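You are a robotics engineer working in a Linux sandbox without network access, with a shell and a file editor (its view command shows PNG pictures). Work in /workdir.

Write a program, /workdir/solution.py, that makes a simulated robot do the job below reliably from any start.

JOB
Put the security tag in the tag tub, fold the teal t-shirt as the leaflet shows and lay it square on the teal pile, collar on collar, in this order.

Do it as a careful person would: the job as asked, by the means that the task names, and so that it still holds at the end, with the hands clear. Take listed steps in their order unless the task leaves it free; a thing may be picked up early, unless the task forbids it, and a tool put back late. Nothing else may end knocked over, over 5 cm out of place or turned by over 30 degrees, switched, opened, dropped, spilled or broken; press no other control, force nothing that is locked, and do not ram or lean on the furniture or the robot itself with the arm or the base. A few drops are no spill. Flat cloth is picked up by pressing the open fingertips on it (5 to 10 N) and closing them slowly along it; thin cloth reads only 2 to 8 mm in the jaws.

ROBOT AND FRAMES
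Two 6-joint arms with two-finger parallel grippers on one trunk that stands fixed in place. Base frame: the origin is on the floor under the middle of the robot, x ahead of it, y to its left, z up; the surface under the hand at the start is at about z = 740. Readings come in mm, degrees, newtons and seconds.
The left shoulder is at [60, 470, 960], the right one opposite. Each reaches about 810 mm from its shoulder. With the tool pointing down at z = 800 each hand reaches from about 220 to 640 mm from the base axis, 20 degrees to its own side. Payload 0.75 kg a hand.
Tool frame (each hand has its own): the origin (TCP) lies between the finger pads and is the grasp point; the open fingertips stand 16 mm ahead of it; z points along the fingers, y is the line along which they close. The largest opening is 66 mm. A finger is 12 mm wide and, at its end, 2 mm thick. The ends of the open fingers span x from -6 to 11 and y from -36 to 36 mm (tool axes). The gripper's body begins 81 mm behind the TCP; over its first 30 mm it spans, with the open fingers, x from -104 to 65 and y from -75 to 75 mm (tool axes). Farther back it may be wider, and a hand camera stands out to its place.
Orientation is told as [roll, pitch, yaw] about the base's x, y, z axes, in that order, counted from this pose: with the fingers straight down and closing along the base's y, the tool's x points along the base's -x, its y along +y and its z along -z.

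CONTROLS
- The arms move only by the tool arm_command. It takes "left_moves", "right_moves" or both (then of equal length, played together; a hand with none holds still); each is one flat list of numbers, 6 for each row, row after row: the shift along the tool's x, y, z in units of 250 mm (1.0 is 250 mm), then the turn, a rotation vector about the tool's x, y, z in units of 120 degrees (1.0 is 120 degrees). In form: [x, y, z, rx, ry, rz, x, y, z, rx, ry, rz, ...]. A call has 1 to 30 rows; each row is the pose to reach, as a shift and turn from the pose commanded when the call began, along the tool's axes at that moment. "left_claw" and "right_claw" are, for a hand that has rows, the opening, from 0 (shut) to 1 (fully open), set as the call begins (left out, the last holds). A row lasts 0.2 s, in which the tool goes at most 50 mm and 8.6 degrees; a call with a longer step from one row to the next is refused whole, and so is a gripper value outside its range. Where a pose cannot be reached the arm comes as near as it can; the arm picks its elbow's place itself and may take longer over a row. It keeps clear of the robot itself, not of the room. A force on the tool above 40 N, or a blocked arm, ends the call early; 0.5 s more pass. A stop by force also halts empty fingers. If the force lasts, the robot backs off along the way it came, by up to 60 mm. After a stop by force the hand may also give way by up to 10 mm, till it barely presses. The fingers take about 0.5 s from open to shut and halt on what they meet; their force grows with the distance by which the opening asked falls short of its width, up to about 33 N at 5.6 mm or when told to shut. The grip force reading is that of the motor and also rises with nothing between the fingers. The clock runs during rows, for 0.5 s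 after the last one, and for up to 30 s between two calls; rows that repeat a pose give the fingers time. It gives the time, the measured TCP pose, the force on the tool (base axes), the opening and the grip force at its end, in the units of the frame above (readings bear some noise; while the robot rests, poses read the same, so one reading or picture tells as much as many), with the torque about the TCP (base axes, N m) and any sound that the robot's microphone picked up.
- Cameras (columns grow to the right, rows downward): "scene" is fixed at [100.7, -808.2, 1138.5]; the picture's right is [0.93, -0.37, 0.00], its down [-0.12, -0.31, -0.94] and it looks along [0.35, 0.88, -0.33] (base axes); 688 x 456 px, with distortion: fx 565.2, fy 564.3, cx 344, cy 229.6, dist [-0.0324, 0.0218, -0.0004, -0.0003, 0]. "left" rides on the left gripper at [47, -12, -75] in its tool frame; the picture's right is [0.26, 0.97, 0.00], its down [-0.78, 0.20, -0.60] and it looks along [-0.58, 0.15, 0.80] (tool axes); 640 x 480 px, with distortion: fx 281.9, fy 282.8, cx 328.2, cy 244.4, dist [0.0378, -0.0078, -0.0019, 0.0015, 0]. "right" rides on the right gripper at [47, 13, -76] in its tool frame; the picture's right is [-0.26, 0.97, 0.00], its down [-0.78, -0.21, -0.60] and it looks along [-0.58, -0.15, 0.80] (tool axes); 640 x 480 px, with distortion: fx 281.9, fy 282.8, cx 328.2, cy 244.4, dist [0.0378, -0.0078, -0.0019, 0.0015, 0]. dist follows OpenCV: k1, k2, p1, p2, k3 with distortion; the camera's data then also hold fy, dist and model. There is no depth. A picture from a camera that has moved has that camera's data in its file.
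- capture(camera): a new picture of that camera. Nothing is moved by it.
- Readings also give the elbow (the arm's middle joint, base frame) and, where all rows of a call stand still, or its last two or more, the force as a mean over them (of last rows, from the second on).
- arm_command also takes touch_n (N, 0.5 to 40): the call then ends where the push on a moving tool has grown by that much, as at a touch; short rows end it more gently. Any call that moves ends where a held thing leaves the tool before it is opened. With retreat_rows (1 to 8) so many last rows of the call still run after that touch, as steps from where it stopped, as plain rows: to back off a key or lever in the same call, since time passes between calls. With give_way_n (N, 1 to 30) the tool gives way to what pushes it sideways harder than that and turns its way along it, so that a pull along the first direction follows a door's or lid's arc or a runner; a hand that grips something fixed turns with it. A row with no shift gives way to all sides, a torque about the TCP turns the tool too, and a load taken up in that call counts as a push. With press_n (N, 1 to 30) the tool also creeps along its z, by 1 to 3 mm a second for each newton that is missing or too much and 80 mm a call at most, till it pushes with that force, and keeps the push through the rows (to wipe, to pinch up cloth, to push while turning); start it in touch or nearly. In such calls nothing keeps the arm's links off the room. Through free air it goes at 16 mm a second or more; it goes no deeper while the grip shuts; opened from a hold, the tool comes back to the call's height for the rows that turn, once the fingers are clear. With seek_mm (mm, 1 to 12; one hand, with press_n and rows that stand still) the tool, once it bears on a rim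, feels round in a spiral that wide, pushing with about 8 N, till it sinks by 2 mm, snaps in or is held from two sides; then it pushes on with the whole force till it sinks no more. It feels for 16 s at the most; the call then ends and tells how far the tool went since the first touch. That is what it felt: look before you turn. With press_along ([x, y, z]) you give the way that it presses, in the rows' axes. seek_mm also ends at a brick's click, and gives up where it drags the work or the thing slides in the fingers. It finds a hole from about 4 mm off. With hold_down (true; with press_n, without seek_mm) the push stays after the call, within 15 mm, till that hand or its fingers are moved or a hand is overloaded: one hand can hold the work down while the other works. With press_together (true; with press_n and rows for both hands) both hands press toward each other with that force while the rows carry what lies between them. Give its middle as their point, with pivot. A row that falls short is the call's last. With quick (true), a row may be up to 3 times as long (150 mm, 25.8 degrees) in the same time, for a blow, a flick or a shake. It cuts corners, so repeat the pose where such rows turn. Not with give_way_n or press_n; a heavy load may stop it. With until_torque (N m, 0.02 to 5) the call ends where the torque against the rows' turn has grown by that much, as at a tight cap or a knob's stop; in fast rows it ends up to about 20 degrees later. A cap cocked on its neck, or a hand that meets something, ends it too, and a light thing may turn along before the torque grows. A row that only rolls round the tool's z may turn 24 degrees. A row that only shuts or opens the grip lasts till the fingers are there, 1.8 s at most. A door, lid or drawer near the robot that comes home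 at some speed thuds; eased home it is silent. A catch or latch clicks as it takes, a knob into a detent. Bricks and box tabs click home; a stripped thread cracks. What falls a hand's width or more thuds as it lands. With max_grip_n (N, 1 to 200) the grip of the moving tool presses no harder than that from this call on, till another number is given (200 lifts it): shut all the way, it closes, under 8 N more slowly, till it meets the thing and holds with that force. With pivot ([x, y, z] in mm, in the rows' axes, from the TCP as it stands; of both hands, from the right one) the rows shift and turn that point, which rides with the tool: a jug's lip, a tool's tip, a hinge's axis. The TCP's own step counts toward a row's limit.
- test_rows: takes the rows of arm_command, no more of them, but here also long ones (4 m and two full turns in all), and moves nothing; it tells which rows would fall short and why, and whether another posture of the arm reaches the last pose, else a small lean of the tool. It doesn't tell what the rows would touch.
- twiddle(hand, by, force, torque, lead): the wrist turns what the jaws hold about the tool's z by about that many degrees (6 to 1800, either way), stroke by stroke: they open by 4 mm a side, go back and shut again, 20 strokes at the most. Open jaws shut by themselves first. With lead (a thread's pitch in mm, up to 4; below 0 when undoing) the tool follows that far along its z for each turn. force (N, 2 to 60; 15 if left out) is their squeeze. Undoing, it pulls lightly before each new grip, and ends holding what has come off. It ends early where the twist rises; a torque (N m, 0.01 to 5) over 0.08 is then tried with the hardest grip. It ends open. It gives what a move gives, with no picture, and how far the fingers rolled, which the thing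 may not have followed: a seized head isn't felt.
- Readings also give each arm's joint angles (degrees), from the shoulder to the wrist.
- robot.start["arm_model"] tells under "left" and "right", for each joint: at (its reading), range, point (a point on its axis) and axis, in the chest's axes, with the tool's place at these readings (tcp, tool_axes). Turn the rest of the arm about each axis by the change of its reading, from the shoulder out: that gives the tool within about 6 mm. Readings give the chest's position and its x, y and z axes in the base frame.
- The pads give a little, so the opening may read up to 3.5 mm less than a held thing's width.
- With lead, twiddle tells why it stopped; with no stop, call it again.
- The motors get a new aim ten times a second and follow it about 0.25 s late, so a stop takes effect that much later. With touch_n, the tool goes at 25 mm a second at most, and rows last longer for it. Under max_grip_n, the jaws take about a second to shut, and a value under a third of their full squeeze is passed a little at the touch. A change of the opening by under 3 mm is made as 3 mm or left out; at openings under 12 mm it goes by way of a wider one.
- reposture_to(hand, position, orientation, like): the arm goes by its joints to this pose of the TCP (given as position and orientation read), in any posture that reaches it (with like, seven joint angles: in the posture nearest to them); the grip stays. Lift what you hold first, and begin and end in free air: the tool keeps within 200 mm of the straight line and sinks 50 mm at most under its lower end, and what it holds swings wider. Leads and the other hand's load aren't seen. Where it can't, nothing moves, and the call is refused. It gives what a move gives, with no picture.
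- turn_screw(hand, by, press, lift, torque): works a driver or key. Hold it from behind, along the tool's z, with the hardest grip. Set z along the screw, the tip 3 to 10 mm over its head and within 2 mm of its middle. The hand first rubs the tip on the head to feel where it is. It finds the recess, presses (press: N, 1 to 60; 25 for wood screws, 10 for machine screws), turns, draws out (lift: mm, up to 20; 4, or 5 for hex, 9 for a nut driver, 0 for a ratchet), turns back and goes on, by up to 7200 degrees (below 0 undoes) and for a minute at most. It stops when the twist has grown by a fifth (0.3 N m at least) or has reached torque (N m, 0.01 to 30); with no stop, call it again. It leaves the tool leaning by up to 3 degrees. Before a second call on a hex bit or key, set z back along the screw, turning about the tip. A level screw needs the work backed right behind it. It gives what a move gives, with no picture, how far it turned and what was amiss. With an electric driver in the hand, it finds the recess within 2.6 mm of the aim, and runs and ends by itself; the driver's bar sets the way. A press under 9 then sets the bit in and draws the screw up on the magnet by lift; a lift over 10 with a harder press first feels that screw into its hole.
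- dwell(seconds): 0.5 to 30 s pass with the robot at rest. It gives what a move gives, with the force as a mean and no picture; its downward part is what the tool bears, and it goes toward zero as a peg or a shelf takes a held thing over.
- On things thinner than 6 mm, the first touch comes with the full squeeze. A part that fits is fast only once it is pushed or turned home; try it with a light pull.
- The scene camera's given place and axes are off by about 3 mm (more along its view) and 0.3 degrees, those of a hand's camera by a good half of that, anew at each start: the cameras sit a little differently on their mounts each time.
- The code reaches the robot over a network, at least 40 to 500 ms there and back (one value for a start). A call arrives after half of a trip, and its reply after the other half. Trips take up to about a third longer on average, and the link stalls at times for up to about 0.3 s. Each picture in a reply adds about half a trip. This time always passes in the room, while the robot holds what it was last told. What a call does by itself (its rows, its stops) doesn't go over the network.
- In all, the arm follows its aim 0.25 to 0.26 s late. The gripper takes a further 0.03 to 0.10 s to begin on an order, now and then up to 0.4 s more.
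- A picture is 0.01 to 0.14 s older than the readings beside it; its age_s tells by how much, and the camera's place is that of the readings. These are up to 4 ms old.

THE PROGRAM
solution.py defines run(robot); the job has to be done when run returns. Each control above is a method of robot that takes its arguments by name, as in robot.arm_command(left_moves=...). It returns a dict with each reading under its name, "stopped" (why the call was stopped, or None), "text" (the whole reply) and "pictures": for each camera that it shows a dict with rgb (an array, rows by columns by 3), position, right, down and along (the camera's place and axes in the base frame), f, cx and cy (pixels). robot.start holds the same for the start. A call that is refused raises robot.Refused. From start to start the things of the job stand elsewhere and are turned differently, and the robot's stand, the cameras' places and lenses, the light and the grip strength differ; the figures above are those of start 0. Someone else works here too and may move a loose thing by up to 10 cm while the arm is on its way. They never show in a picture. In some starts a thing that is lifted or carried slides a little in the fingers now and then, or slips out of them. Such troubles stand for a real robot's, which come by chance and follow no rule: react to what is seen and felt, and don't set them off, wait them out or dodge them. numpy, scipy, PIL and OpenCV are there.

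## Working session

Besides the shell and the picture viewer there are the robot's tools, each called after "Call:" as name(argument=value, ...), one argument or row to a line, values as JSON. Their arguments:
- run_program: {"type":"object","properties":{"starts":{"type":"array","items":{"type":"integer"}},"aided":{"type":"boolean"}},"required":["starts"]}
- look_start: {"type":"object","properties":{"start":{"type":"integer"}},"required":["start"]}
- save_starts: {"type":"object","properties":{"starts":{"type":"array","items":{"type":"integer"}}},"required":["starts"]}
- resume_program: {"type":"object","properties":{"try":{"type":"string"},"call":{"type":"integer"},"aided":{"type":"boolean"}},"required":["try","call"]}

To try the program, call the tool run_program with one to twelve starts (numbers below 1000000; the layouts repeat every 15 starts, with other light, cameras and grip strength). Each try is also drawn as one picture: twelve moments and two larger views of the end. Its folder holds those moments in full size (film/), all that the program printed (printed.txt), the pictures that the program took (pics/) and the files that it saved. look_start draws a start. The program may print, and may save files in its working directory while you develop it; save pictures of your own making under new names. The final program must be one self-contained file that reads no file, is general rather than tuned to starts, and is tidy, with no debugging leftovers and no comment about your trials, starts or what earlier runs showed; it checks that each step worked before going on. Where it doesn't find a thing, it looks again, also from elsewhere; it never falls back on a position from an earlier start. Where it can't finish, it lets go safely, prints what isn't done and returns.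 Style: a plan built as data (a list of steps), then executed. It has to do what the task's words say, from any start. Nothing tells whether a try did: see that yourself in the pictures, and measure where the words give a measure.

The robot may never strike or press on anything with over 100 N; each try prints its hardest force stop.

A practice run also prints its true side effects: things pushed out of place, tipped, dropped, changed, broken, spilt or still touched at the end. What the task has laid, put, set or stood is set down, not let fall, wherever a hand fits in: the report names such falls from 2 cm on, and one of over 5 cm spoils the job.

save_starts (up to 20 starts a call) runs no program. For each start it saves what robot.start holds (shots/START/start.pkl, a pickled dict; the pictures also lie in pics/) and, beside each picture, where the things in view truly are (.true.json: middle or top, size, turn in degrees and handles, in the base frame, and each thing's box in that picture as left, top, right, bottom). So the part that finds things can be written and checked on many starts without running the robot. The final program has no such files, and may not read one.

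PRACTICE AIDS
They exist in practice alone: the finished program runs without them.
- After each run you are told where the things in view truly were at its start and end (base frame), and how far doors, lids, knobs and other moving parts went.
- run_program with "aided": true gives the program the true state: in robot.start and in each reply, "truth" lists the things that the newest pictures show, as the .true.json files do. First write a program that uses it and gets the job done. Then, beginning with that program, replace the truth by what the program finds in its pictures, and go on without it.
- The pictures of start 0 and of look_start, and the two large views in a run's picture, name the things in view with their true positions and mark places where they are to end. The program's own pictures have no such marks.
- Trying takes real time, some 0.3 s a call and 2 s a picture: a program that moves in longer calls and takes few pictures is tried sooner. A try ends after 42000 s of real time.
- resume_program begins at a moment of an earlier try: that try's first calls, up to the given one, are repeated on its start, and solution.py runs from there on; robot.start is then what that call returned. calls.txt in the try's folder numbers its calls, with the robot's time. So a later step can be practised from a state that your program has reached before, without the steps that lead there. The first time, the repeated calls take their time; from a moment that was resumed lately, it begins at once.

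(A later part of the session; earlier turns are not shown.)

View /workdir/dev/z.png

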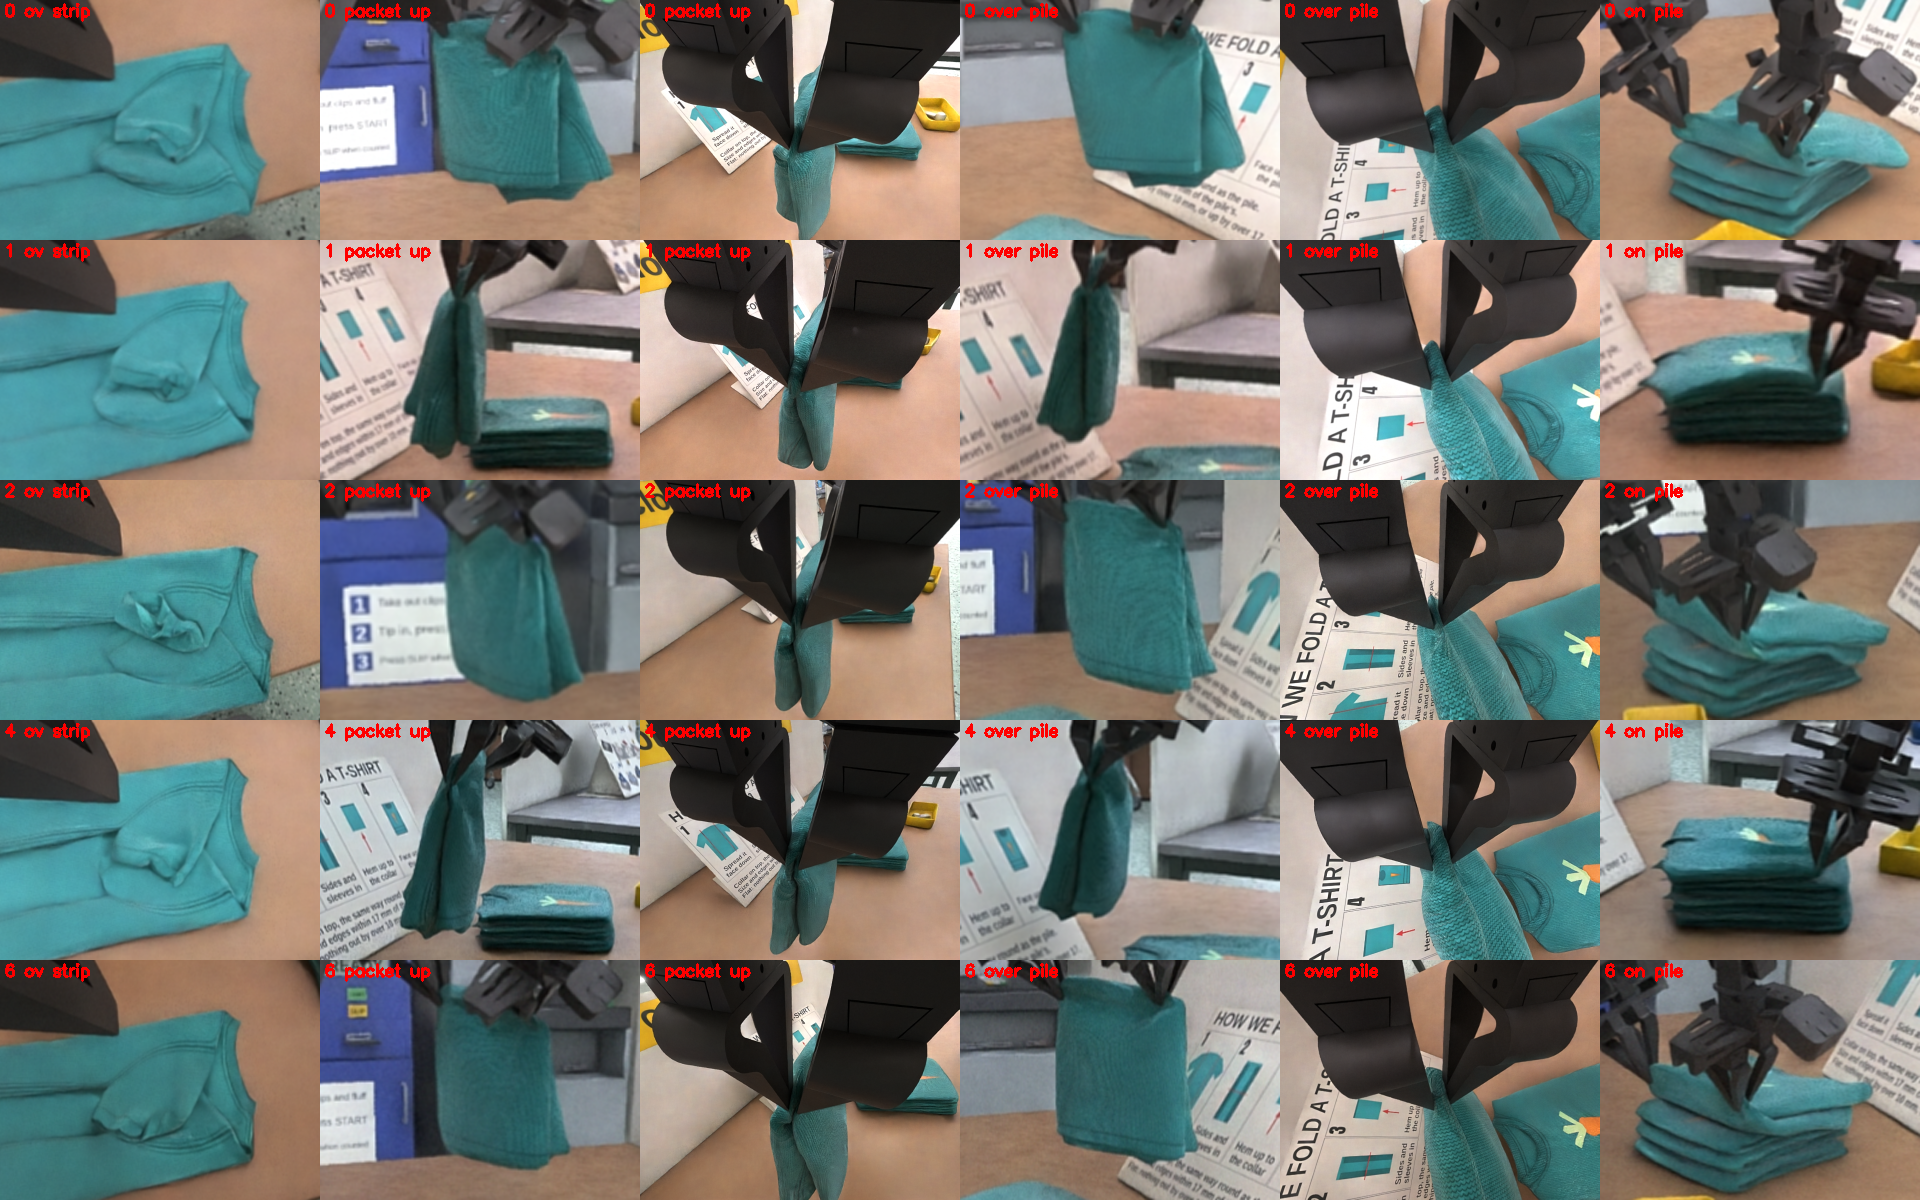

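```bash
cd /workdir/dev && cat b.sh && cat p0.py p1.py p2.py
```

```text
#!/bin/sh
cd /workdir/dev; cat p[0-9].py spy.py x[0-9].py $1.py > ../solution.py
"""Puts the security tag in its tub, folds the teal t-shirt and lays it on the teal pile."""
import cv2
import numpy as np
from scipy.linalg import block_diag

SIDES = ("left", "right")
TABLE = 740.0


class Trouble(Exception):
    """A step did not work."""


# ---------------------------------------------------------------- geometry

def rotation(vector):
    """Matrix of a rotation vector given in degrees."""
    return cv2.Rodrigues(np.radians(np.asarray(vector, float)))[0]


def rotation_vector(matrix):
    return np.degrees(cv2.Rodrigues(matrix)[0].ravel())


def about_y(angle):
    return rotation([0, angle, 0])


def about_z(angle):
    return rotation([0, 0, angle])


def heading(angle):
    return np.array([np.cos(np.radians(angle)), np.sin(np.radians(angle))])


def bearing(vector):
    return np.degrees(np.arctan2(vector[1], vector[0]))


def wrap(angle, middle=0.0, period=360.0):
    """The equivalent of an angle that is nearest to middle."""
    return (angle - middle + period / 2) % period - period / 2 + middle


def placed(points, pose):
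    """Points of a thing's own frame, with the thing at pose (x, y, turn)."""
    points = np.array(points, float)
    points[..., :2] = points[..., :2] @ about_z(pose[2])[:2, :2].T + pose[:2]
    return points


# ---------------------------------------------------------------- arms

DOWN = np.diag([-1.0, 1.0, -1.0])
UPPER_ARM, FOREARM, HAND, FINGERTIP, OPENING = 305.9, 300.0, 200.0, 16.0, 66.0
JOINT_FRICTION = np.array([0.2, 0.5, 0.5, 0.1, 0.15, 0.27])  # degrees that each joint trails by


def way(xy, z, yaw, lean=(0.0, 0.0)):
    """A waypoint: fingertips, yaw, and the degrees that the fingers lean toward x and y."""
    return np.array([xy[0], xy[1], z, yaw, lean[0], lean[1]], float)


def raised(point, by):
    return point + [0, 0, by, 0, 0, 0]


class Arm:
    """Kinematics of one arm, and what has been learnt about its errors."""

    def __init__(self, side, reading):
        self.side = side
        self.shoulder = np.array([60.0, 470.0 if side == "left" else -470.0, 960.0])
        self.offsets = np.zeros(6)  # true joint angles less those read
        self.play = np.zeros(6)  # from -1 to 1: the way that each joint last moved
        self.trim = np.zeros(6)  # shift and turn added to every command
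        self.command = self.read(reading)
        self.aim = self.waypoint(reading)
        self.angles = self.joints(*self.command)

    def read(self, reading):
        roll, pitch, yaw = reading[self.side + "_orientation"]
        axes = about_z(yaw) @ about_y(pitch) @ rotation([roll, 0, 0]) @ DOWN
        return np.array(reading[self.side + "_position"], float), axes

    def joints(self, position, axes):
        wrist = position - HAND * axes[:, 2] - self.shoulder
        span = np.linalg.norm(wrist)
        slope = np.arctan2(np.hypot(*wrist[:2]), wrist[2])
        corner = [np.arccos(min(1.0, (a * a + span * span - b * b) / (2 * a * span)))
                  for a, b in ((UPPER_ARM, FOREARM), (FOREARM, UPPER_ARM))]
        upper, fore = np.degrees([slope - corner[0], slope + corner[1]])
        m = (about_z(bearing(wrist)) @ about_y(fore)).T @ axes
        return np.array([bearing(wrist), upper, fore - upper, bearing(m[:2, 2]),
                         np.degrees(np.arccos(np.clip(m[2, 2], -1, 1))), bearing([-m[2, 0], m[2, 1]])])

    def pose(self, q):
        upper = about_z(q[0]) @ about_y(q[1])
        fore = upper @ about_y(q[2])
        axes = fore @ about_z(q[3]) @ about_y(q[4]) @ about_z(q[5])
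        return self.shoulder + UPPER_ARM * upper[:, 2] + FOREARM * fore[:, 2] + HAND * axes[:, 2], axes

    def waypoint(self, reading):
        """Where the fingertips truly are."""
        position, axes = self.pose(self.joints(*self.read(reading)) + self.offsets)
        fingers = axes[:, 2]
        lean = heading(bearing(fingers)) * np.degrees(np.arccos(np.clip(-fingers[2], -1, 1)))
        upright = rotation([-lean[1], lean[0], 0]) @ axes
        tip = position + FINGERTIP * fingers
        yaw = wrap(bearing(-upright[:2, 0]), bearing(tip - self.shoulder))
        return way(tip, tip[2], yaw, lean)

    def angles_at(self, point):
        """Joint readings that put the fingertips at a waypoint."""
        axes = rotation([point[5], -point[4], 0]) @ about_z(point[3]) @ DOWN
        return self.joints(point[:3] - FINGERTIP * axes[:, 2], axes) - self.offsets

    def offsets_prior(self):
        """Inverse covariance of the offsets: they turn the hand by degrees, yet shift it by little."""
        q = self.angles_at(way((400, self.shoulder[1] / 2), TABLE + 40, 0))
        shifts = np.array([self.pose(q + change)[0] - self.pose(q)[0] for change in np.eye(6)])
        return np.diag(np.array([1.0, 0.7, 0.7, 2.5, 2.0, 2.5]) ** -2) + shifts @ shifts.T / 2.5 ** 2

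    def reaches(self, point):
        q = self.angles_at(point)
        return q[1] < 78 and q[2] > 24 and q[4] < 122

    def within_reach(self, point, direction=None):
        """The waypoint with the least lean added, outward if not told, that the arm needs."""
        if self.reaches(point):
            return point
        if direction is None:
            direction = bearing(point[:3] - self.shoulder)
        lean = np.r_[0, 0, 0, 0, heading(direction)]
        enough = next((t for t in range(6, 61, 6) if self.reaches(point + t * lean)), None)
        if enough is None:
            raise Trouble(f"the {self.side} hand cannot reach {point[:3].round()}")
        for step in (3.0, 1.5, 0.75, 0.4):
            if self.reaches(point + (enough - step) * lean):
                enough -= step
        return point + enough * lean

    def leaning(self, point, direction, wanted):
        """The waypoint leaning toward a bearing by as much of wanted as keeps the wrist from straightening."""
        step = np.r_[0, 0, 0, 0, heading(direction)]
        for _ in range(int(wanted)):
            q = self.angles_at(point + step)
            if q[4] < 22 or abs(q[3]) > 80 or abs(q[5]) > 165:
                break
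            point = point + step
        return point

    def lead(self, point):
        """The pose to command next so that the arm, for all its friction, gets to a waypoint."""
        q = self.angles_at(self.within_reach(point))
        self.play = np.clip(self.play + (q - self.angles) / 0.15, -1, 1)
        self.angles, self.aim = q, point
        position, axes = self.pose(q + JOINT_FRICTION * self.play)
        return position + self.trim[:3], rotation(self.trim[3:]) @ axes

    def rows(self, poses):
        """The poses as rows of one call."""
        (position, axes), self.command = self.command, poses[-1]
        return [float(value) for p, a in poses
                for value in np.r_[axes.T @ (p - position) / 250, rotation_vector(axes.T @ a) / 120]]

    def miss(self, reading):
        """Shift and turn from where the hand rests to where it should."""
        (position, axes), (wanted, wanted_axes) = self.read(reading), self.pose(self.angles)
        return np.r_[wanted - position, rotation_vector(wanted_axes @ axes.T)]

    def resume(self, reading):
        """Takes the place where a call left the hand as the one that was commanded."""
        self.angles = self.joints(*self.read(reading))
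        self.command = self.lead(self.waypoint(reading))


class Hands:
    """Moves both arms through waypoints."""

    def __init__(self, robot):
        self.robot = robot
        self.reading = dict(robot.start)
        self.arms = {side: Arm(side, robot.start) for side in SIDES}

    def aim(self, side):
        return self.arms[side].aim.copy()

    def width(self, side):
        return self.reading[side + "_grip_width"]

    def send(self, paths, opening=None, **options):
        for side, poses in paths.items():
            options[side + "_moves"] = self.arms[side].rows(poses)
            if opening is not None:
                options[side + "_claw"] = (opening[side] if isinstance(opening, dict) else opening) / OPENING
        reply = self.robot.arm_command(**options)
        self.reading.update(reply)
        cut_short = reply["stopped"] or ("out of reach" in reply["text"] and "a pose is out of reach")
        if cut_short:
            for side in paths:
                self.arms[side].resume(reply)
            raise Trouble(f"a move ended early: {cut_short}")

    def follow(self, routes, step=42.0, eased=False, **options):
        """Plays routes of equally many waypoints together, in rows of at most step mm.

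        Eased, the hands take a second to start and to stop, so that hanging cloth does not swing.
        """
        legs = np.array([[self.arms[side].aim, *points] for side, points in routes.items()])
        change = np.diff(legs, axis=1)
        cuts = np.maximum(np.linalg.norm(change[..., :3], axis=2) / (2 if eased else 5),
                          np.linalg.norm(change[..., 3:], axis=2)).max(axis=0)
        fine = [legs[:, leg] + share * change[:, leg]
                for leg, count in enumerate(cuts) for share in np.linspace(0, 1, int(count) + 2)[1:]]
        poses = [[self.arms[side].lead(point) for side, point in zip(routes, points)] for points in fine]
        rows = [[self.arms[side].command for side in routes]]
        for done, (now, after) in enumerate(zip(poses, poses[1:])):
            limit = min(step, np.sqrt(0.8 * step * min(done, len(poses) - done))) if eased else step
            if any(np.linalg.norm(p - q) > limit or np.linalg.norm(rotation_vector(a.T @ b)) > 8
                   for (p, a), (q, b) in zip(rows[-1], after)):
                rows.append(now)
        rows.append(poses[-1])
        for first in range(1, len(rows), 30):
            self.send(dict(zip(routes, zip(*rows[first:first + 30]))), **options)

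    def go(self, targets, **options):
        self.follow({side: [point] for side, point in targets.items()}, **options)

    def stay(self, sides, rows=1, **options):
        self.send({side: [self.arms[side].command] * rows for side in sides}, **options)

    def settle(self, sides):
        """In free air: adds what the hands miss their aims by to the commands that follow."""
        for side in sides:
            self.arms[side].trim += self.arms[side].miss(self.reading)


# ---------------------------------------------------------------- seeing

class View:
    """One picture, sorted into the colours of the table and of the things on it."""

    def __init__(self, picture, mount, arm=None, reading=None):
        self.mount, self.arm = mount, arm
        self.position = np.array(picture["position"], float)
        self.axes = np.array([picture["right"], picture["down"], picture["along"]], float).T
        self.matrix = np.array([[picture["f"], 0, picture["cx"]], [0, picture["fy"], picture["cy"]], [0, 0, 1]])
        self.distortion = np.array(picture["dist"], float)
        self.angles = arm.joints(*arm.read(reading)) if arm else None
        self.found = {}
        image = np.log(cv2.GaussianBlur(picture["rgb"].astype(np.float32), (0, 0), 0.8) + 6)
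        red, green, blue = np.moveaxis(image, 2, 0)
        brown = (red - green > 0.08) & (red - green < 0.45) & (green - blue > 0) & (green - blue < 0.45) & (red > 4.5)
        brown &= np.abs(red - 2 * green + blue) < 0.2
        red, green, blue = np.moveaxis(image - (np.median(image[brown], axis=0) if brown.any() else 0), 2, 0)
        cool, yellow = (green + blue) / 2 - red, green - blue
        self.levels = {"teal": cool, "yellow": yellow, "white": cool}
        masks = {"table": (np.abs(cool) < 0.16) & (np.abs(yellow) < 0.17) & (green > -0.75),
                 "teal": (cool > 0.6) & (yellow < 0) & (yellow > -0.5) & (green > -0.8),
                 "yellow": (yellow > 0.35) & (green - red > -0.15) & (green - red < 0.25) & (green > -0.6),
                 "white": (cool > 0.19) & (cool < 0.6) & (yellow < -0.08) & (green > -0.5),
                 "pale": (cool > 0.15) & (cool < 0.6) & (green > 0.15),
                 "orange": (cool < -0.1) & (red > 0)}
        self.masks = {name: cv2.morphologyEx(mask.astype(np.uint8), cv2.MORPH_OPEN, np.ones((3, 3)))
                      for name, mask in masks.items()}

    def frame(self):
        """The camera's place and axes, corrected by the calibration."""
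        position, axes = self.position + self.axes @ self.mount[:3], self.axes @ rotation(self.mount[3:])
        if self.arm is None:
            return position, axes
        (read, read_axes), (true, true_axes) = self.arm.pose(self.angles), self.arm.pose(self.angles + self.arm.offsets)
        turn = true_axes @ read_axes.T
        return true + turn @ (position - read), turn @ axes

    def sample(self, name, points):
        """A colour's mask at points of the room; 0 outside the picture."""
        position, axes = self.frame()
        x, y, z = np.moveaxis((points - position) @ axes, -1, 0)
        x, y = x / np.maximum(z, 1), y / np.maximum(z, 1)
        square = np.minimum(x * x + y * y, 3)
        k1, k2, p1, p2, _ = self.distortion
        scale = 1 + k1 * square + k2 * square ** 2
        column = self.matrix[0, 0] * (x * scale + 2 * p1 * x * y + p2 * (square + 2 * x * x)) + self.matrix[0, 2]
        row = self.matrix[1, 1] * (y * scale + 2 * p2 * x * y + p1 * (square + 2 * y * y)) + self.matrix[1, 2]
        return pick(self.masks[name], np.stack([column, row], -1)).astype(np.float32)

    def edges(self, colour):
        """Where a colour borders on what it lies on: rays (x/z, y/z) and outward directions."""
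        if colour not in self.found:
            mask, level = self.masks[colour], self.levels[colour]
            contours = cv2.findContours(mask, cv2.RETR_LIST, cv2.CHAIN_APPROX_NONE)[0]
            spots = np.vstack([c[::4, 0] for c in contours if len(c) > 16] + [[[0, 0]]])
            soft = cv2.GaussianBlur(mask.astype(np.float32), (0, 0), 2.0)
            outward = -np.stack([cv2.Sobel(soft, cv2.CV_32F, *d)[spots[:, 1], spots[:, 0]] for d in ((1, 0), (0, 1))], 1)
            outward /= np.linalg.norm(outward, axis=1, keepdims=True) + 1e-9
            across = spots[:, None] + outward[:, None] * np.arange(-2.5, 6.6, 0.5)[:, None]
            ground = self.masks["table"] | self.masks["teal"] & ~mask
            clean = (pick(mask, across[:, :1]) * pick(ground, across[:, -3:])).all(axis=1)
            profile = pick(np.exp(-level), across, cv2.INTER_LINEAR)
            inside = np.clip((profile - profile[:, -1:]) / (profile[:, :1] - profile[:, -1:] + 1e-6), 0, 1)
            pixels = spots + outward * (inside.sum(axis=1, keepdims=True) / 2 - 2.75)
            rays = cv2.undistortPoints(pixels[:, None], self.matrix, self.distortion)[:, 0]
            self.found[colour] = rays[clean], outward[clean]
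        return self.found[colour]


def pick(image, pixels, mode=cv2.INTER_NEAREST):
    pixels = np.clip(pixels, -9, 9999).astype(np.float32)
    return cv2.remap(image, pixels[..., 0], pixels[..., 1], mode)


class Shape:
    """A thing's model: flat outline or convex solid, at a pose that the pictures refine."""

    def __init__(self, colour, points, pose, solid=True, play=()):
        """play: (shifts of the points for one unit, likely units) for each way the shape may vary."""
        self.colour, self.base, self.solid = colour, np.array(points, float), solid
        self.modes = np.array([mode for mode, _ in play]).reshape(len(play), *self.base.shape)
        self.values = np.r_[pose, np.zeros(len(play))]
        self.spread = np.r_[60.0, 60.0, 25.0, [spread for _, spread in play]]
        self.support = 0.0

    @property
    def pose(self):
        return self.values[:3]

    def own_points(self):
        return self.base + np.tensordot(self.values[3:], self.modes, 1)

    def points(self):
        return placed(self.own_points(), self.pose)

    def match(self, view, limit):
        """Pairs a view's edges with sides of the silhouette: rays, ends of the sides, and noise."""
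        position, axes = view.frame()
        seen = (self.points() - position) @ axes
        ahead = np.flatnonzero(seen[:, 2] > 15)
        flat = seen[:, :2] / np.maximum(seen[:, 2:], 15)
        if self.solid and len(ahead) > 2:
            first = ahead[cv2.convexHull(flat[ahead].astype(np.float32), clockwise=True, returnPoints=False).ravel()]
            second = np.roll(first, -1)
        else:
            first = ahead[np.isin((ahead + 1) % len(seen), ahead)]
            second = (first + 1) % len(seen)
        rays, outward = view.edges(self.colour)
        if not len(first) or not len(rays):
            return rays[:0], first[:0], second[:0], np.zeros(0)
        side = flat[second] - flat[first]
        length = np.linalg.norm(side, axis=1) + 1e-9
        to = rays[:, None] - flat[first]
        share = np.clip((to * side).sum(axis=2) / length ** 2, 0, 1)
        depth = 1 / ((1 - share) / seen[first, 2] + share / seen[second, 2])
        gap = np.linalg.norm(to - share[..., None] * side, axis=2) * depth
        gap[outward @ (side[:, ::-1] * [-1, 1]).T < 0.7 * length] = np.inf
        index, nearest = np.arange(len(rays)), gap.argmin(axis=1)
        keep = gap[index, nearest] < limit
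        noise = np.hypot(0.7 / view.matrix[0, 0], 1.5 / depth[index, nearest])
        return rays[keep], first[nearest][keep], second[nearest][keep], noise[keep]


def fit(shapes, views, calibration=(), limits=(45, 30, 20, 12, 8, 6, 5)):
    """Fits shapes, and the given calibration values, to the edges in the views.

    calibration lists (array, inverse covariance about zero); the arrays are changed in place.
    """
    blocks = [(shape.values, np.diag(shape.spread ** -2)) for shape in shapes] + list(calibration)
    prior = block_diag(*[matrix for _, matrix in blocks])
    expected = np.concatenate([np.r_[shape.pose, np.zeros(len(shape.modes))] for shape in shapes]
                              + [np.zeros(len(array)) for array, _ in calibration])

    def errors(pairs):
        frames = {view: view.frame() for view in views}
        points = {shape: shape.points() for shape in shapes}
        found = []
        for (shape, view), (rays, first, second, noise) in pairs.items():
            seen = (points[shape] - frames[view][0]) @ frames[view][1]
            plane = np.cross(seen[first], seen[second])
            found.append(((plane[:, :2] * rays).sum(axis=1) + plane[:, 2]) / np.hypot(*plane[:, :2].T) / noise)
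        return np.concatenate(found)

    for limit in limits:
        pairs = {(shape, view): shape.match(view, limit) for shape in shapes for view in views}
        error, slopes = errors(pairs), []
        for array, _ in blocks:
            for k in range(len(array)):
                array[k] += 0.01
                slopes.append((errors(pairs) - error) / 0.01)
                array[k] -= 0.01
        slopes, now, change = np.array(slopes).T, np.concatenate([a for a, _ in blocks]), np.zeros(len(prior))
        for _ in range(4):
            weighted = slopes.T * 0.15 / ((limit / 5) ** 2 + (error + slopes @ change) ** 2)
            change = np.linalg.solve(weighted @ slopes + prior, prior @ (expected - now) - weighted @ error)
        for array, _ in blocks:
            array += change[:len(array)]
            change = change[len(array):]
    for shape in shapes:
        shape.support = sum(len(shape.match(view, limits[-1])[0]) for view in views)


CELL = 4.0
MAP_CORNER = np.array([120.0, -760.0])
MAP = np.stack(np.meshgrid(np.arange(120, 860, CELL), np.arange(-760, 760, CELL)), -1)


def evidence(views, colour, z):
    """A map of the table at height z: near 1 where the views show a colour, near -1 where they don't."""
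    points = np.dstack([MAP, np.full(MAP.shape[:2], z)])
    present = sum(view.sample(colour, points) for view in views)
    absent = sum(view.sample(name, points) for view in views for name in ("table", "teal") if name != colour)
    return (present - absent) / (present + absent + 0.5)


def footprint(points, margin=0.0, corner=MAP_CORNER, size=MAP.shape[:2], solid=False):
    """The cells of a map that an outline covers."""
    cells = np.zeros(size, np.uint8)
    outline = np.round((np.asarray(points)[:, :2] - corner) / CELL * 16).astype(np.int32)
    outline = cv2.convexHull(outline) if solid else outline
    cv2.fillPoly(cells, [outline], 1, shift=4)
    if margin:
        cv2.polylines(cells, [outline], True, 1, int(2 * margin / CELL), shift=4)
    return cells.astype(np.float32)


def search(chart, points, turns, solid=True):
    """The pose at which an outline best fits a map, and a score of 1 for a full fit."""
    half = int(np.linalg.norm(np.asarray(points)[:, :2], axis=1).max() / CELL) + 9
    best = np.zeros(3), -1.0
    for turn in turns:
        inner, near, outer = (footprint(placed(points, [0, 0, turn]), margin, -half * CELL, (2 * half + 1,) * 2, solid)
                              for margin in (0, 10, 26))
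        pattern = inner / inner.sum() - (outer - near) / (outer - near).sum()
        _, score, _, cell = cv2.minMaxLoc(cv2.filter2D(chart, -1, pattern / 2, borderType=cv2.BORDER_CONSTANT))
        if score > best[1]:
            best = np.r_[MAP_CORNER + CELL * np.array(cell), turn], score
    return best


def rounded_box(length, width, radius, levels):
    """Points on a box with round corners; levels lists (z, inset)."""
    return np.array([[*(np.sign(heading(corner + 45)) * (np.array([length, width]) / 2 - radius - inset)
                        + radius * heading(corner + turn)), z]
                     for z, inset in levels for corner in (0, 90, 180, 270) for turn in (0, 45, 90)])


def stretches(points, spread):
    """Play in a shape's length and width, in mm."""
    return [(np.outer(np.sign(points[:, axis]) / 2, np.eye(3)[axis]), spread) for axis in (0, 1)]
```

```bash
cd /workdir/dev && cat p3.py p4.py spy.py x0.py
```

```text
# ---------------------------------------------------------------- the things

# The shirt's own frame: x toward the collar, the origin midway between the tips of the sleeves.
# It comes face up, with the hem thrown slantwise over the chest.
RUMPLED = [(-87, 204, 742), (-73, 167, 742), (-125, 168, 743), (-180, 169, 744), (-248, 213, 746), (-276, 171, 750),
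           (-232, 88, 750), (-190, 6, 750), (-146, -80, 750), (-101, -163, 749), (-76, -167, 742), (-87, -204, 742),
           (1, -262, 742), (37, -207, 742), (68, -151, 742), (109, -52, 742), (100, -35, 742), (95, 0, 742),
           (100, 35, 742), (109, 52, 742), (68, 151, 742), (37, 207, 742), (1, 262, 742)]
THROWN_CORNER = (26, 26, 747)
COLLAR = [(109, -52, 742), (100, -35, 742), (95, 0, 742), (100, 35, 742), (109, 52, 742)]
OPEN_SIDE = [(68, 151, 742), (37, 207, 742), (1, 262, 742), (-87, 204, 742), (-74, 167, 742), (-200, 168, 742),
             (-335, 168, 742)]
FOLDED_SIDE = [(92, 94, 746), (-20, 94, 747), (-120, 94, 747), (-230, 94, 747), (-335, 94, 746)]
PACKET_SIDE = [(92, 94, 748), (-10, 94, 750), (-112, 90, 750), (-120, 45, 750)]
PILE = [(x, side * y, z) for side in (1, -1) for x, y, z in [
    (-117, 0, 746), (-114, 62, 746), (-106, 83, 746), (20, 91, 746), (90, 93, 746), (112, 53, 746),
    (-111, 0, 795), (-108, 60, 795), (-102, 84, 795), (20, 92, 795), (87, 90, 795), (98, 53, 795)]]
TUB = rounded_box(131, 81, 8, [(741, 3), (780, 0)])
TAG = np.vstack([rounded_box(60, 22, 6, [(741, 0), (750, 0)]), rounded_box(24, 24, 11, [(752, 0), (763, 4)]) + [18, 0, 0]])


def outline(near, far):
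    """The outline of the shirt face down, from its two sides, each listed from the collar on."""
    middle = (np.array(near[-1]) + far[-1]) * [0.5, 0, 0.5]
    return np.vstack([COLLAR, far, middle, np.array(near[::-1]) * [1, -1, 1]])


def supple(points, spread):
    """Play in each corner of an outline, in mm."""
    return [(np.outer(corner, axis), spread) for corner in np.eye(len(points)) for axis in np.eye(3)[:2]]


class Cell:
    """The robot, and what it knows of the table."""

    def __init__(self, robot):
        self.robot = robot
        self.hands = Hands(robot)
        self.arms = self.hands.arms
        self.mounts = {camera: np.zeros(6) for camera in (*SIDES, "scene")}
        self.views = self.take_in(robot.start)
        self.shirt = self.pile = self.tub = self.tag = None

    def take_in(self, reply):
        return [View(picture, self.mounts[camera], self.arms.get(camera), self.hands.reading)
                for camera, picture in reply["pictures"].items()]

    def look(self, *cameras):
        return [view for camera in cameras for view in self.take_in(self.robot.capture(camera=camera))]

    def look_from(self, posts):
        self.hands.go(posts, opening=OPENING)
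        return self.look(*posts)

    def calibration(self):
        mount = np.diag(np.array([1.5, 1.5, 1.5, 0.15, 0.15, 0.15]) ** -2)
        return ([(arm.offsets, arm.offsets_prior()) for arm in self.arms.values()]
                + [(values, mount if camera in SIDES else mount / 3) for camera, values in self.mounts.items()])


def find(views, colour, points, z, turns, least, mask=1.0, solid=True):
    """The shape of a thing that the views show, or None."""
    pose, score = search(evidence(views, colour, z) * mask, points, turns, solid)
    return Shape(colour, points, pose, solid) if score >= least else None


SURVEY = [{"left": way((260, 200), 1115, 0), "right": way((260, -260), 1115, 0)},
          {"left": way((400, 330), 1100, -80), "right": way((400, -330), 1100, 80)}]


def survey(cell):
    for posts in SURVEY:
        cell.views += cell.look_from(posts)
    views = cell.views
    cell.shirt = find(views, "teal", RUMPLED, 744, range(-180, 180, 5), 0.5, solid=False)
    fit([cell.shirt], views, cell.calibration(), (70, 50, 35, 25, 15, 10))
    cell.pile = find(views, "teal", PILE, 780, range(-45, 46, 6), 0.5, 1 - footprint(cell.shirt.points(), 20))
    cell.tub = find(views, "yellow", TUB, 760, range(-90, 90, 10), 0.4)
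    fit([cell.shirt, cell.pile, cell.tub], views, cell.calibration(), (25, 15, 10, 7, 5))
    cell.tag = find_tag(views)


def find_tag(views, mask=1.0):
    found = find(views, "white", TAG, 750, range(-90, 90, 15), 0.4, mask)
    if found is None:
        return None
    both = [Shape("white", TAG, found.pose + [0, 0, turn]) for turn in (0, 180)]
    for shape in both:
        fit([shape], views, limits=(12, 8, 5, 4, 1.5))
    return max(both, key=lambda shape: shape.support)


def free_spot(cell, views):
    """A bare place on the table that both hands reach."""
    bare = evidence(views, "teal", TABLE + 2) < -0.5
    room = cv2.distanceTransform(bare.astype(np.uint8), cv2.DIST_L2, 5) * CELL
    for arm in cell.arms.values():
        room[np.linalg.norm(MAP - arm.shoulder[:2], axis=2) > 580] = 0
    room[MAP[..., 0] < 280] = 0
    return MAP.reshape(-1, 2)[room.argmax()]


def move_tag(cell):
    hands = cell.hands
    spot = free_spot(cell, cell.views)
    note('tag', cell.tag.pose, 'spot', spot)
    for side in SIDES:
        yaw = wrap(cell.tag.pose[2], -30 if side == "left" else 20, 180)
        hands.go({side: way(cell.tag.pose, TABLE + 90, yaw)}, opening=OPENING)
        views = cell.look(side)
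        cell.tag = find_tag(views, footprint([cell.tag.pose, cell.tag.pose], 150))
        note('tag', cell.tag.pose, cell.tag.support)
        yaw = wrap(cell.tag.pose[2], yaw, 180)
        grip = way(placed([3, 0], cell.tag.pose), TABLE + 4, yaw)
        hands.go({side: raised(grip, 35)}, opening=46)
        hands.settle([side])
        hands.go({side: grip}, step=20)
        hands.stay([side], opening=0)
        if side == "left":
            goal = way(spot, TABLE + 5, 0)
            hands.follow({side: [raised(grip, 32), raised(goal, 32)]})
        else:
            across = wrap(cell.tub.pose[2] + 90, 0, 180)
            goal = way(cell.tub.pose, TABLE + 10, across - 40 * np.sign(across), (-max(0, 280 - cell.tub.pose[0]) / 3, 0))
            hands.follow({side: [raised(grip, 50), raised(goal, 45)]})
            cell.look(side)
        hands.settle([side])
        hands.go({side: goal}, step=20)
        hands.stay([side], opening=hands.width(side) + 9)
        hands.go({side: raised(goal, 90)})
        cell.tag.values[:3] = [*spot, cell.tag.pose[2] - yaw]
        cell.look_from({side: way((400, 300 if side == "left" else -250), 1000, -70 if side == "left" else 0)})


import pickle, time
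np.set_printoptions(precision=1, suppress=True, linewidth=200)
LOG = []
def note(*a):
    with open('notes.txt', 'a') as f: print(*a, file=f)
class Spy:
    def __init__(s, robot):
        s.r = robot; s.start = robot.start; s.Refused = robot.Refused; s.hands = None; s.n = 0; s.t0 = time.time()
        LOG.append({**robot.start, 'call': 'start'})
    def __getattr__(s, name):
        def f(**kw):
            rep = getattr(s.r, name)(**kw); s.n += 1
            d = {**rep, 'call': name, 'n': s.n, 'args': {k: v for k, v in kw.items() if 'moves' not in k}}; LOG.append(d)
            if name == 'arm_command':
                for h in SIDES:
                    if h + '_moves' in kw and s.hands:
                        a = s.hands.arms[h]; m = a.miss(rep); d[h + '_dbg'] = dict(angles=a.angles.copy(), play=a.play.copy(), trim=a.trim.copy(), aim=a.aim.copy(), offsets=a.offsets.copy())
                        note(f"{s.n:3d} t={rep['time']:.1f} w={time.time()-s.t0:.0f} {h[0]} n={len(kw[h+'_moves'])//6} at={a.waypoint(rep)} miss={m[:3]} F={np.array(rep[h+'_ft_force'])} g={rep[h+'_grip_width']} gf={rep[h+'_finger_force']} {str(rep['stopped'])[:90] if rep['stopped'] else ''}")
            else: note(f"{s.n:3d} {name} {kw if name!='test_rows' else ''}")
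            for t in rep.get('truth', []):
                if t['name'] == 'teal t-shirt' and name == 'capture' and kw['camera'] == 'scene': note('    SHIRT', t.get('own_corners'), 'neck', t.get('neck'), 'top', t.get('top_z'), 'open', t.get('lies_open'))
            return rep
        return f
    def save(s):
        for d in LOG:
            for p in d.get('pictures', {}).values():
                if not isinstance(p['rgb'], bytes): p['rgb'] = cv2.imencode('.png', p['rgb'])[1].tobytes()
        pickle.dump(LOG, open('log.pkl', 'wb'))

CENTRES={0:(501,142),1:(430,76),2:(499,60),3:(442,114),4:(464,99),5:(414,80),6:(478,105),7:(489,132),8:(462,107),9:(431,35),10:(434,-29),11:(433,118),12:(431,1),13:(419,25),14:(443,178)}
def layout(robot):
    t=[t for t in robot.start['truth'] if t['name']=='teal t-shirt'][0]['centre']
    return min(CENTRES,key=lambda k:np.hypot(CENTRES[k][0]-t[0],CENTRES[k][1]-t[1]))
def tag(name):
    LOG[-1].setdefault('tags', []).append(name); note('####', name)
def shirt_truth():
    for d in LOG[::-1]:
        for t in d.get('truth', []):
            if 'own_corners' in t: return t
def level_grip(arm, xy, z, axis, near_yaw=None):
    out = bearing(np.array(xy[:2]) - arm.shoulder[:2])
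    yaw = wrap(axis - 90, out if near_yaw is None else near_yaw, 180)
    try: point = arm.within_reach(way(xy, z - 14, yaw), wrap(yaw, out, 180))
    except Trouble: point = arm.within_reach(way(xy, z - 14, yaw))
    return raised(point, 14 + 6 * np.sin(np.radians(np.linalg.norm(point[4:]))))
def trace(cell, points, pose, views, rough=(40, 30, 20, 12), spread=5):
    rigid = Shape("teal", points, pose, False)
    fit([rigid], views, limits=rough)
    shape = Shape("teal", points, rigid.pose, False, supple(points, spread))
    fit([shape], views, limits=(25, 15, 10, 6))
    note('   trace', shape.pose, shape.support)
    return shape
def overview(cell, name=''):
    views = cell.look_from({'left': way((430, 360), 1070, -90), 'right': way((400, -200), 1070, 85)}) + cell.look('scene')
    tag('ov ' + name); return views
def slide(cell, starts, ends, press=12, opening=66):
    H = cell.hands
    H.follow({s: [raised(p, 70), raised(p, 22)] for s, p in starts.items()}, opening=opening); H.settle(starts)
    H.go({s: raised(p, -press) for s, p in starts.items()}, step=20)
    H.go({s: raised(p, -press) for s, p in ends.items()}, step=15)
    H.go({s: raised(p, 60) for s, p in ends.items()}, step=25)
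def edge_grip(cell, side, edge, inward, tilt, opening, outside, advance, press, near_yaw=None):
    H = cell.hands; d = heading(inward); c, s = heading(tilt); half = opening / 2 + 1
    xy = edge[:2] + (half * c - outside) * d
    if tilt: g = way(xy, 740 + half * s, wrap(inward + 90, bearing(xy - cell.arms[side].shoulder[:2]) if near_yaw is None else near_yaw, 180), tilt * d)
    else: g = level_grip(cell.arms[side], xy, 742, inward, near_yaw)
    H.follow({side: [raised(g, 70), raised(g, 22)]}, opening=opening); H.settle([side])
    H.go({side: raised(g, -press)}, step=14)
    g = g + np.r_[advance * d, 0, 0, 0, 0]
    if advance: H.go({side: raised(g, -press)}, step=8)
    cell.look(side); tag('before ' + side)
    H.stay([side], opening=0)
    return g
```

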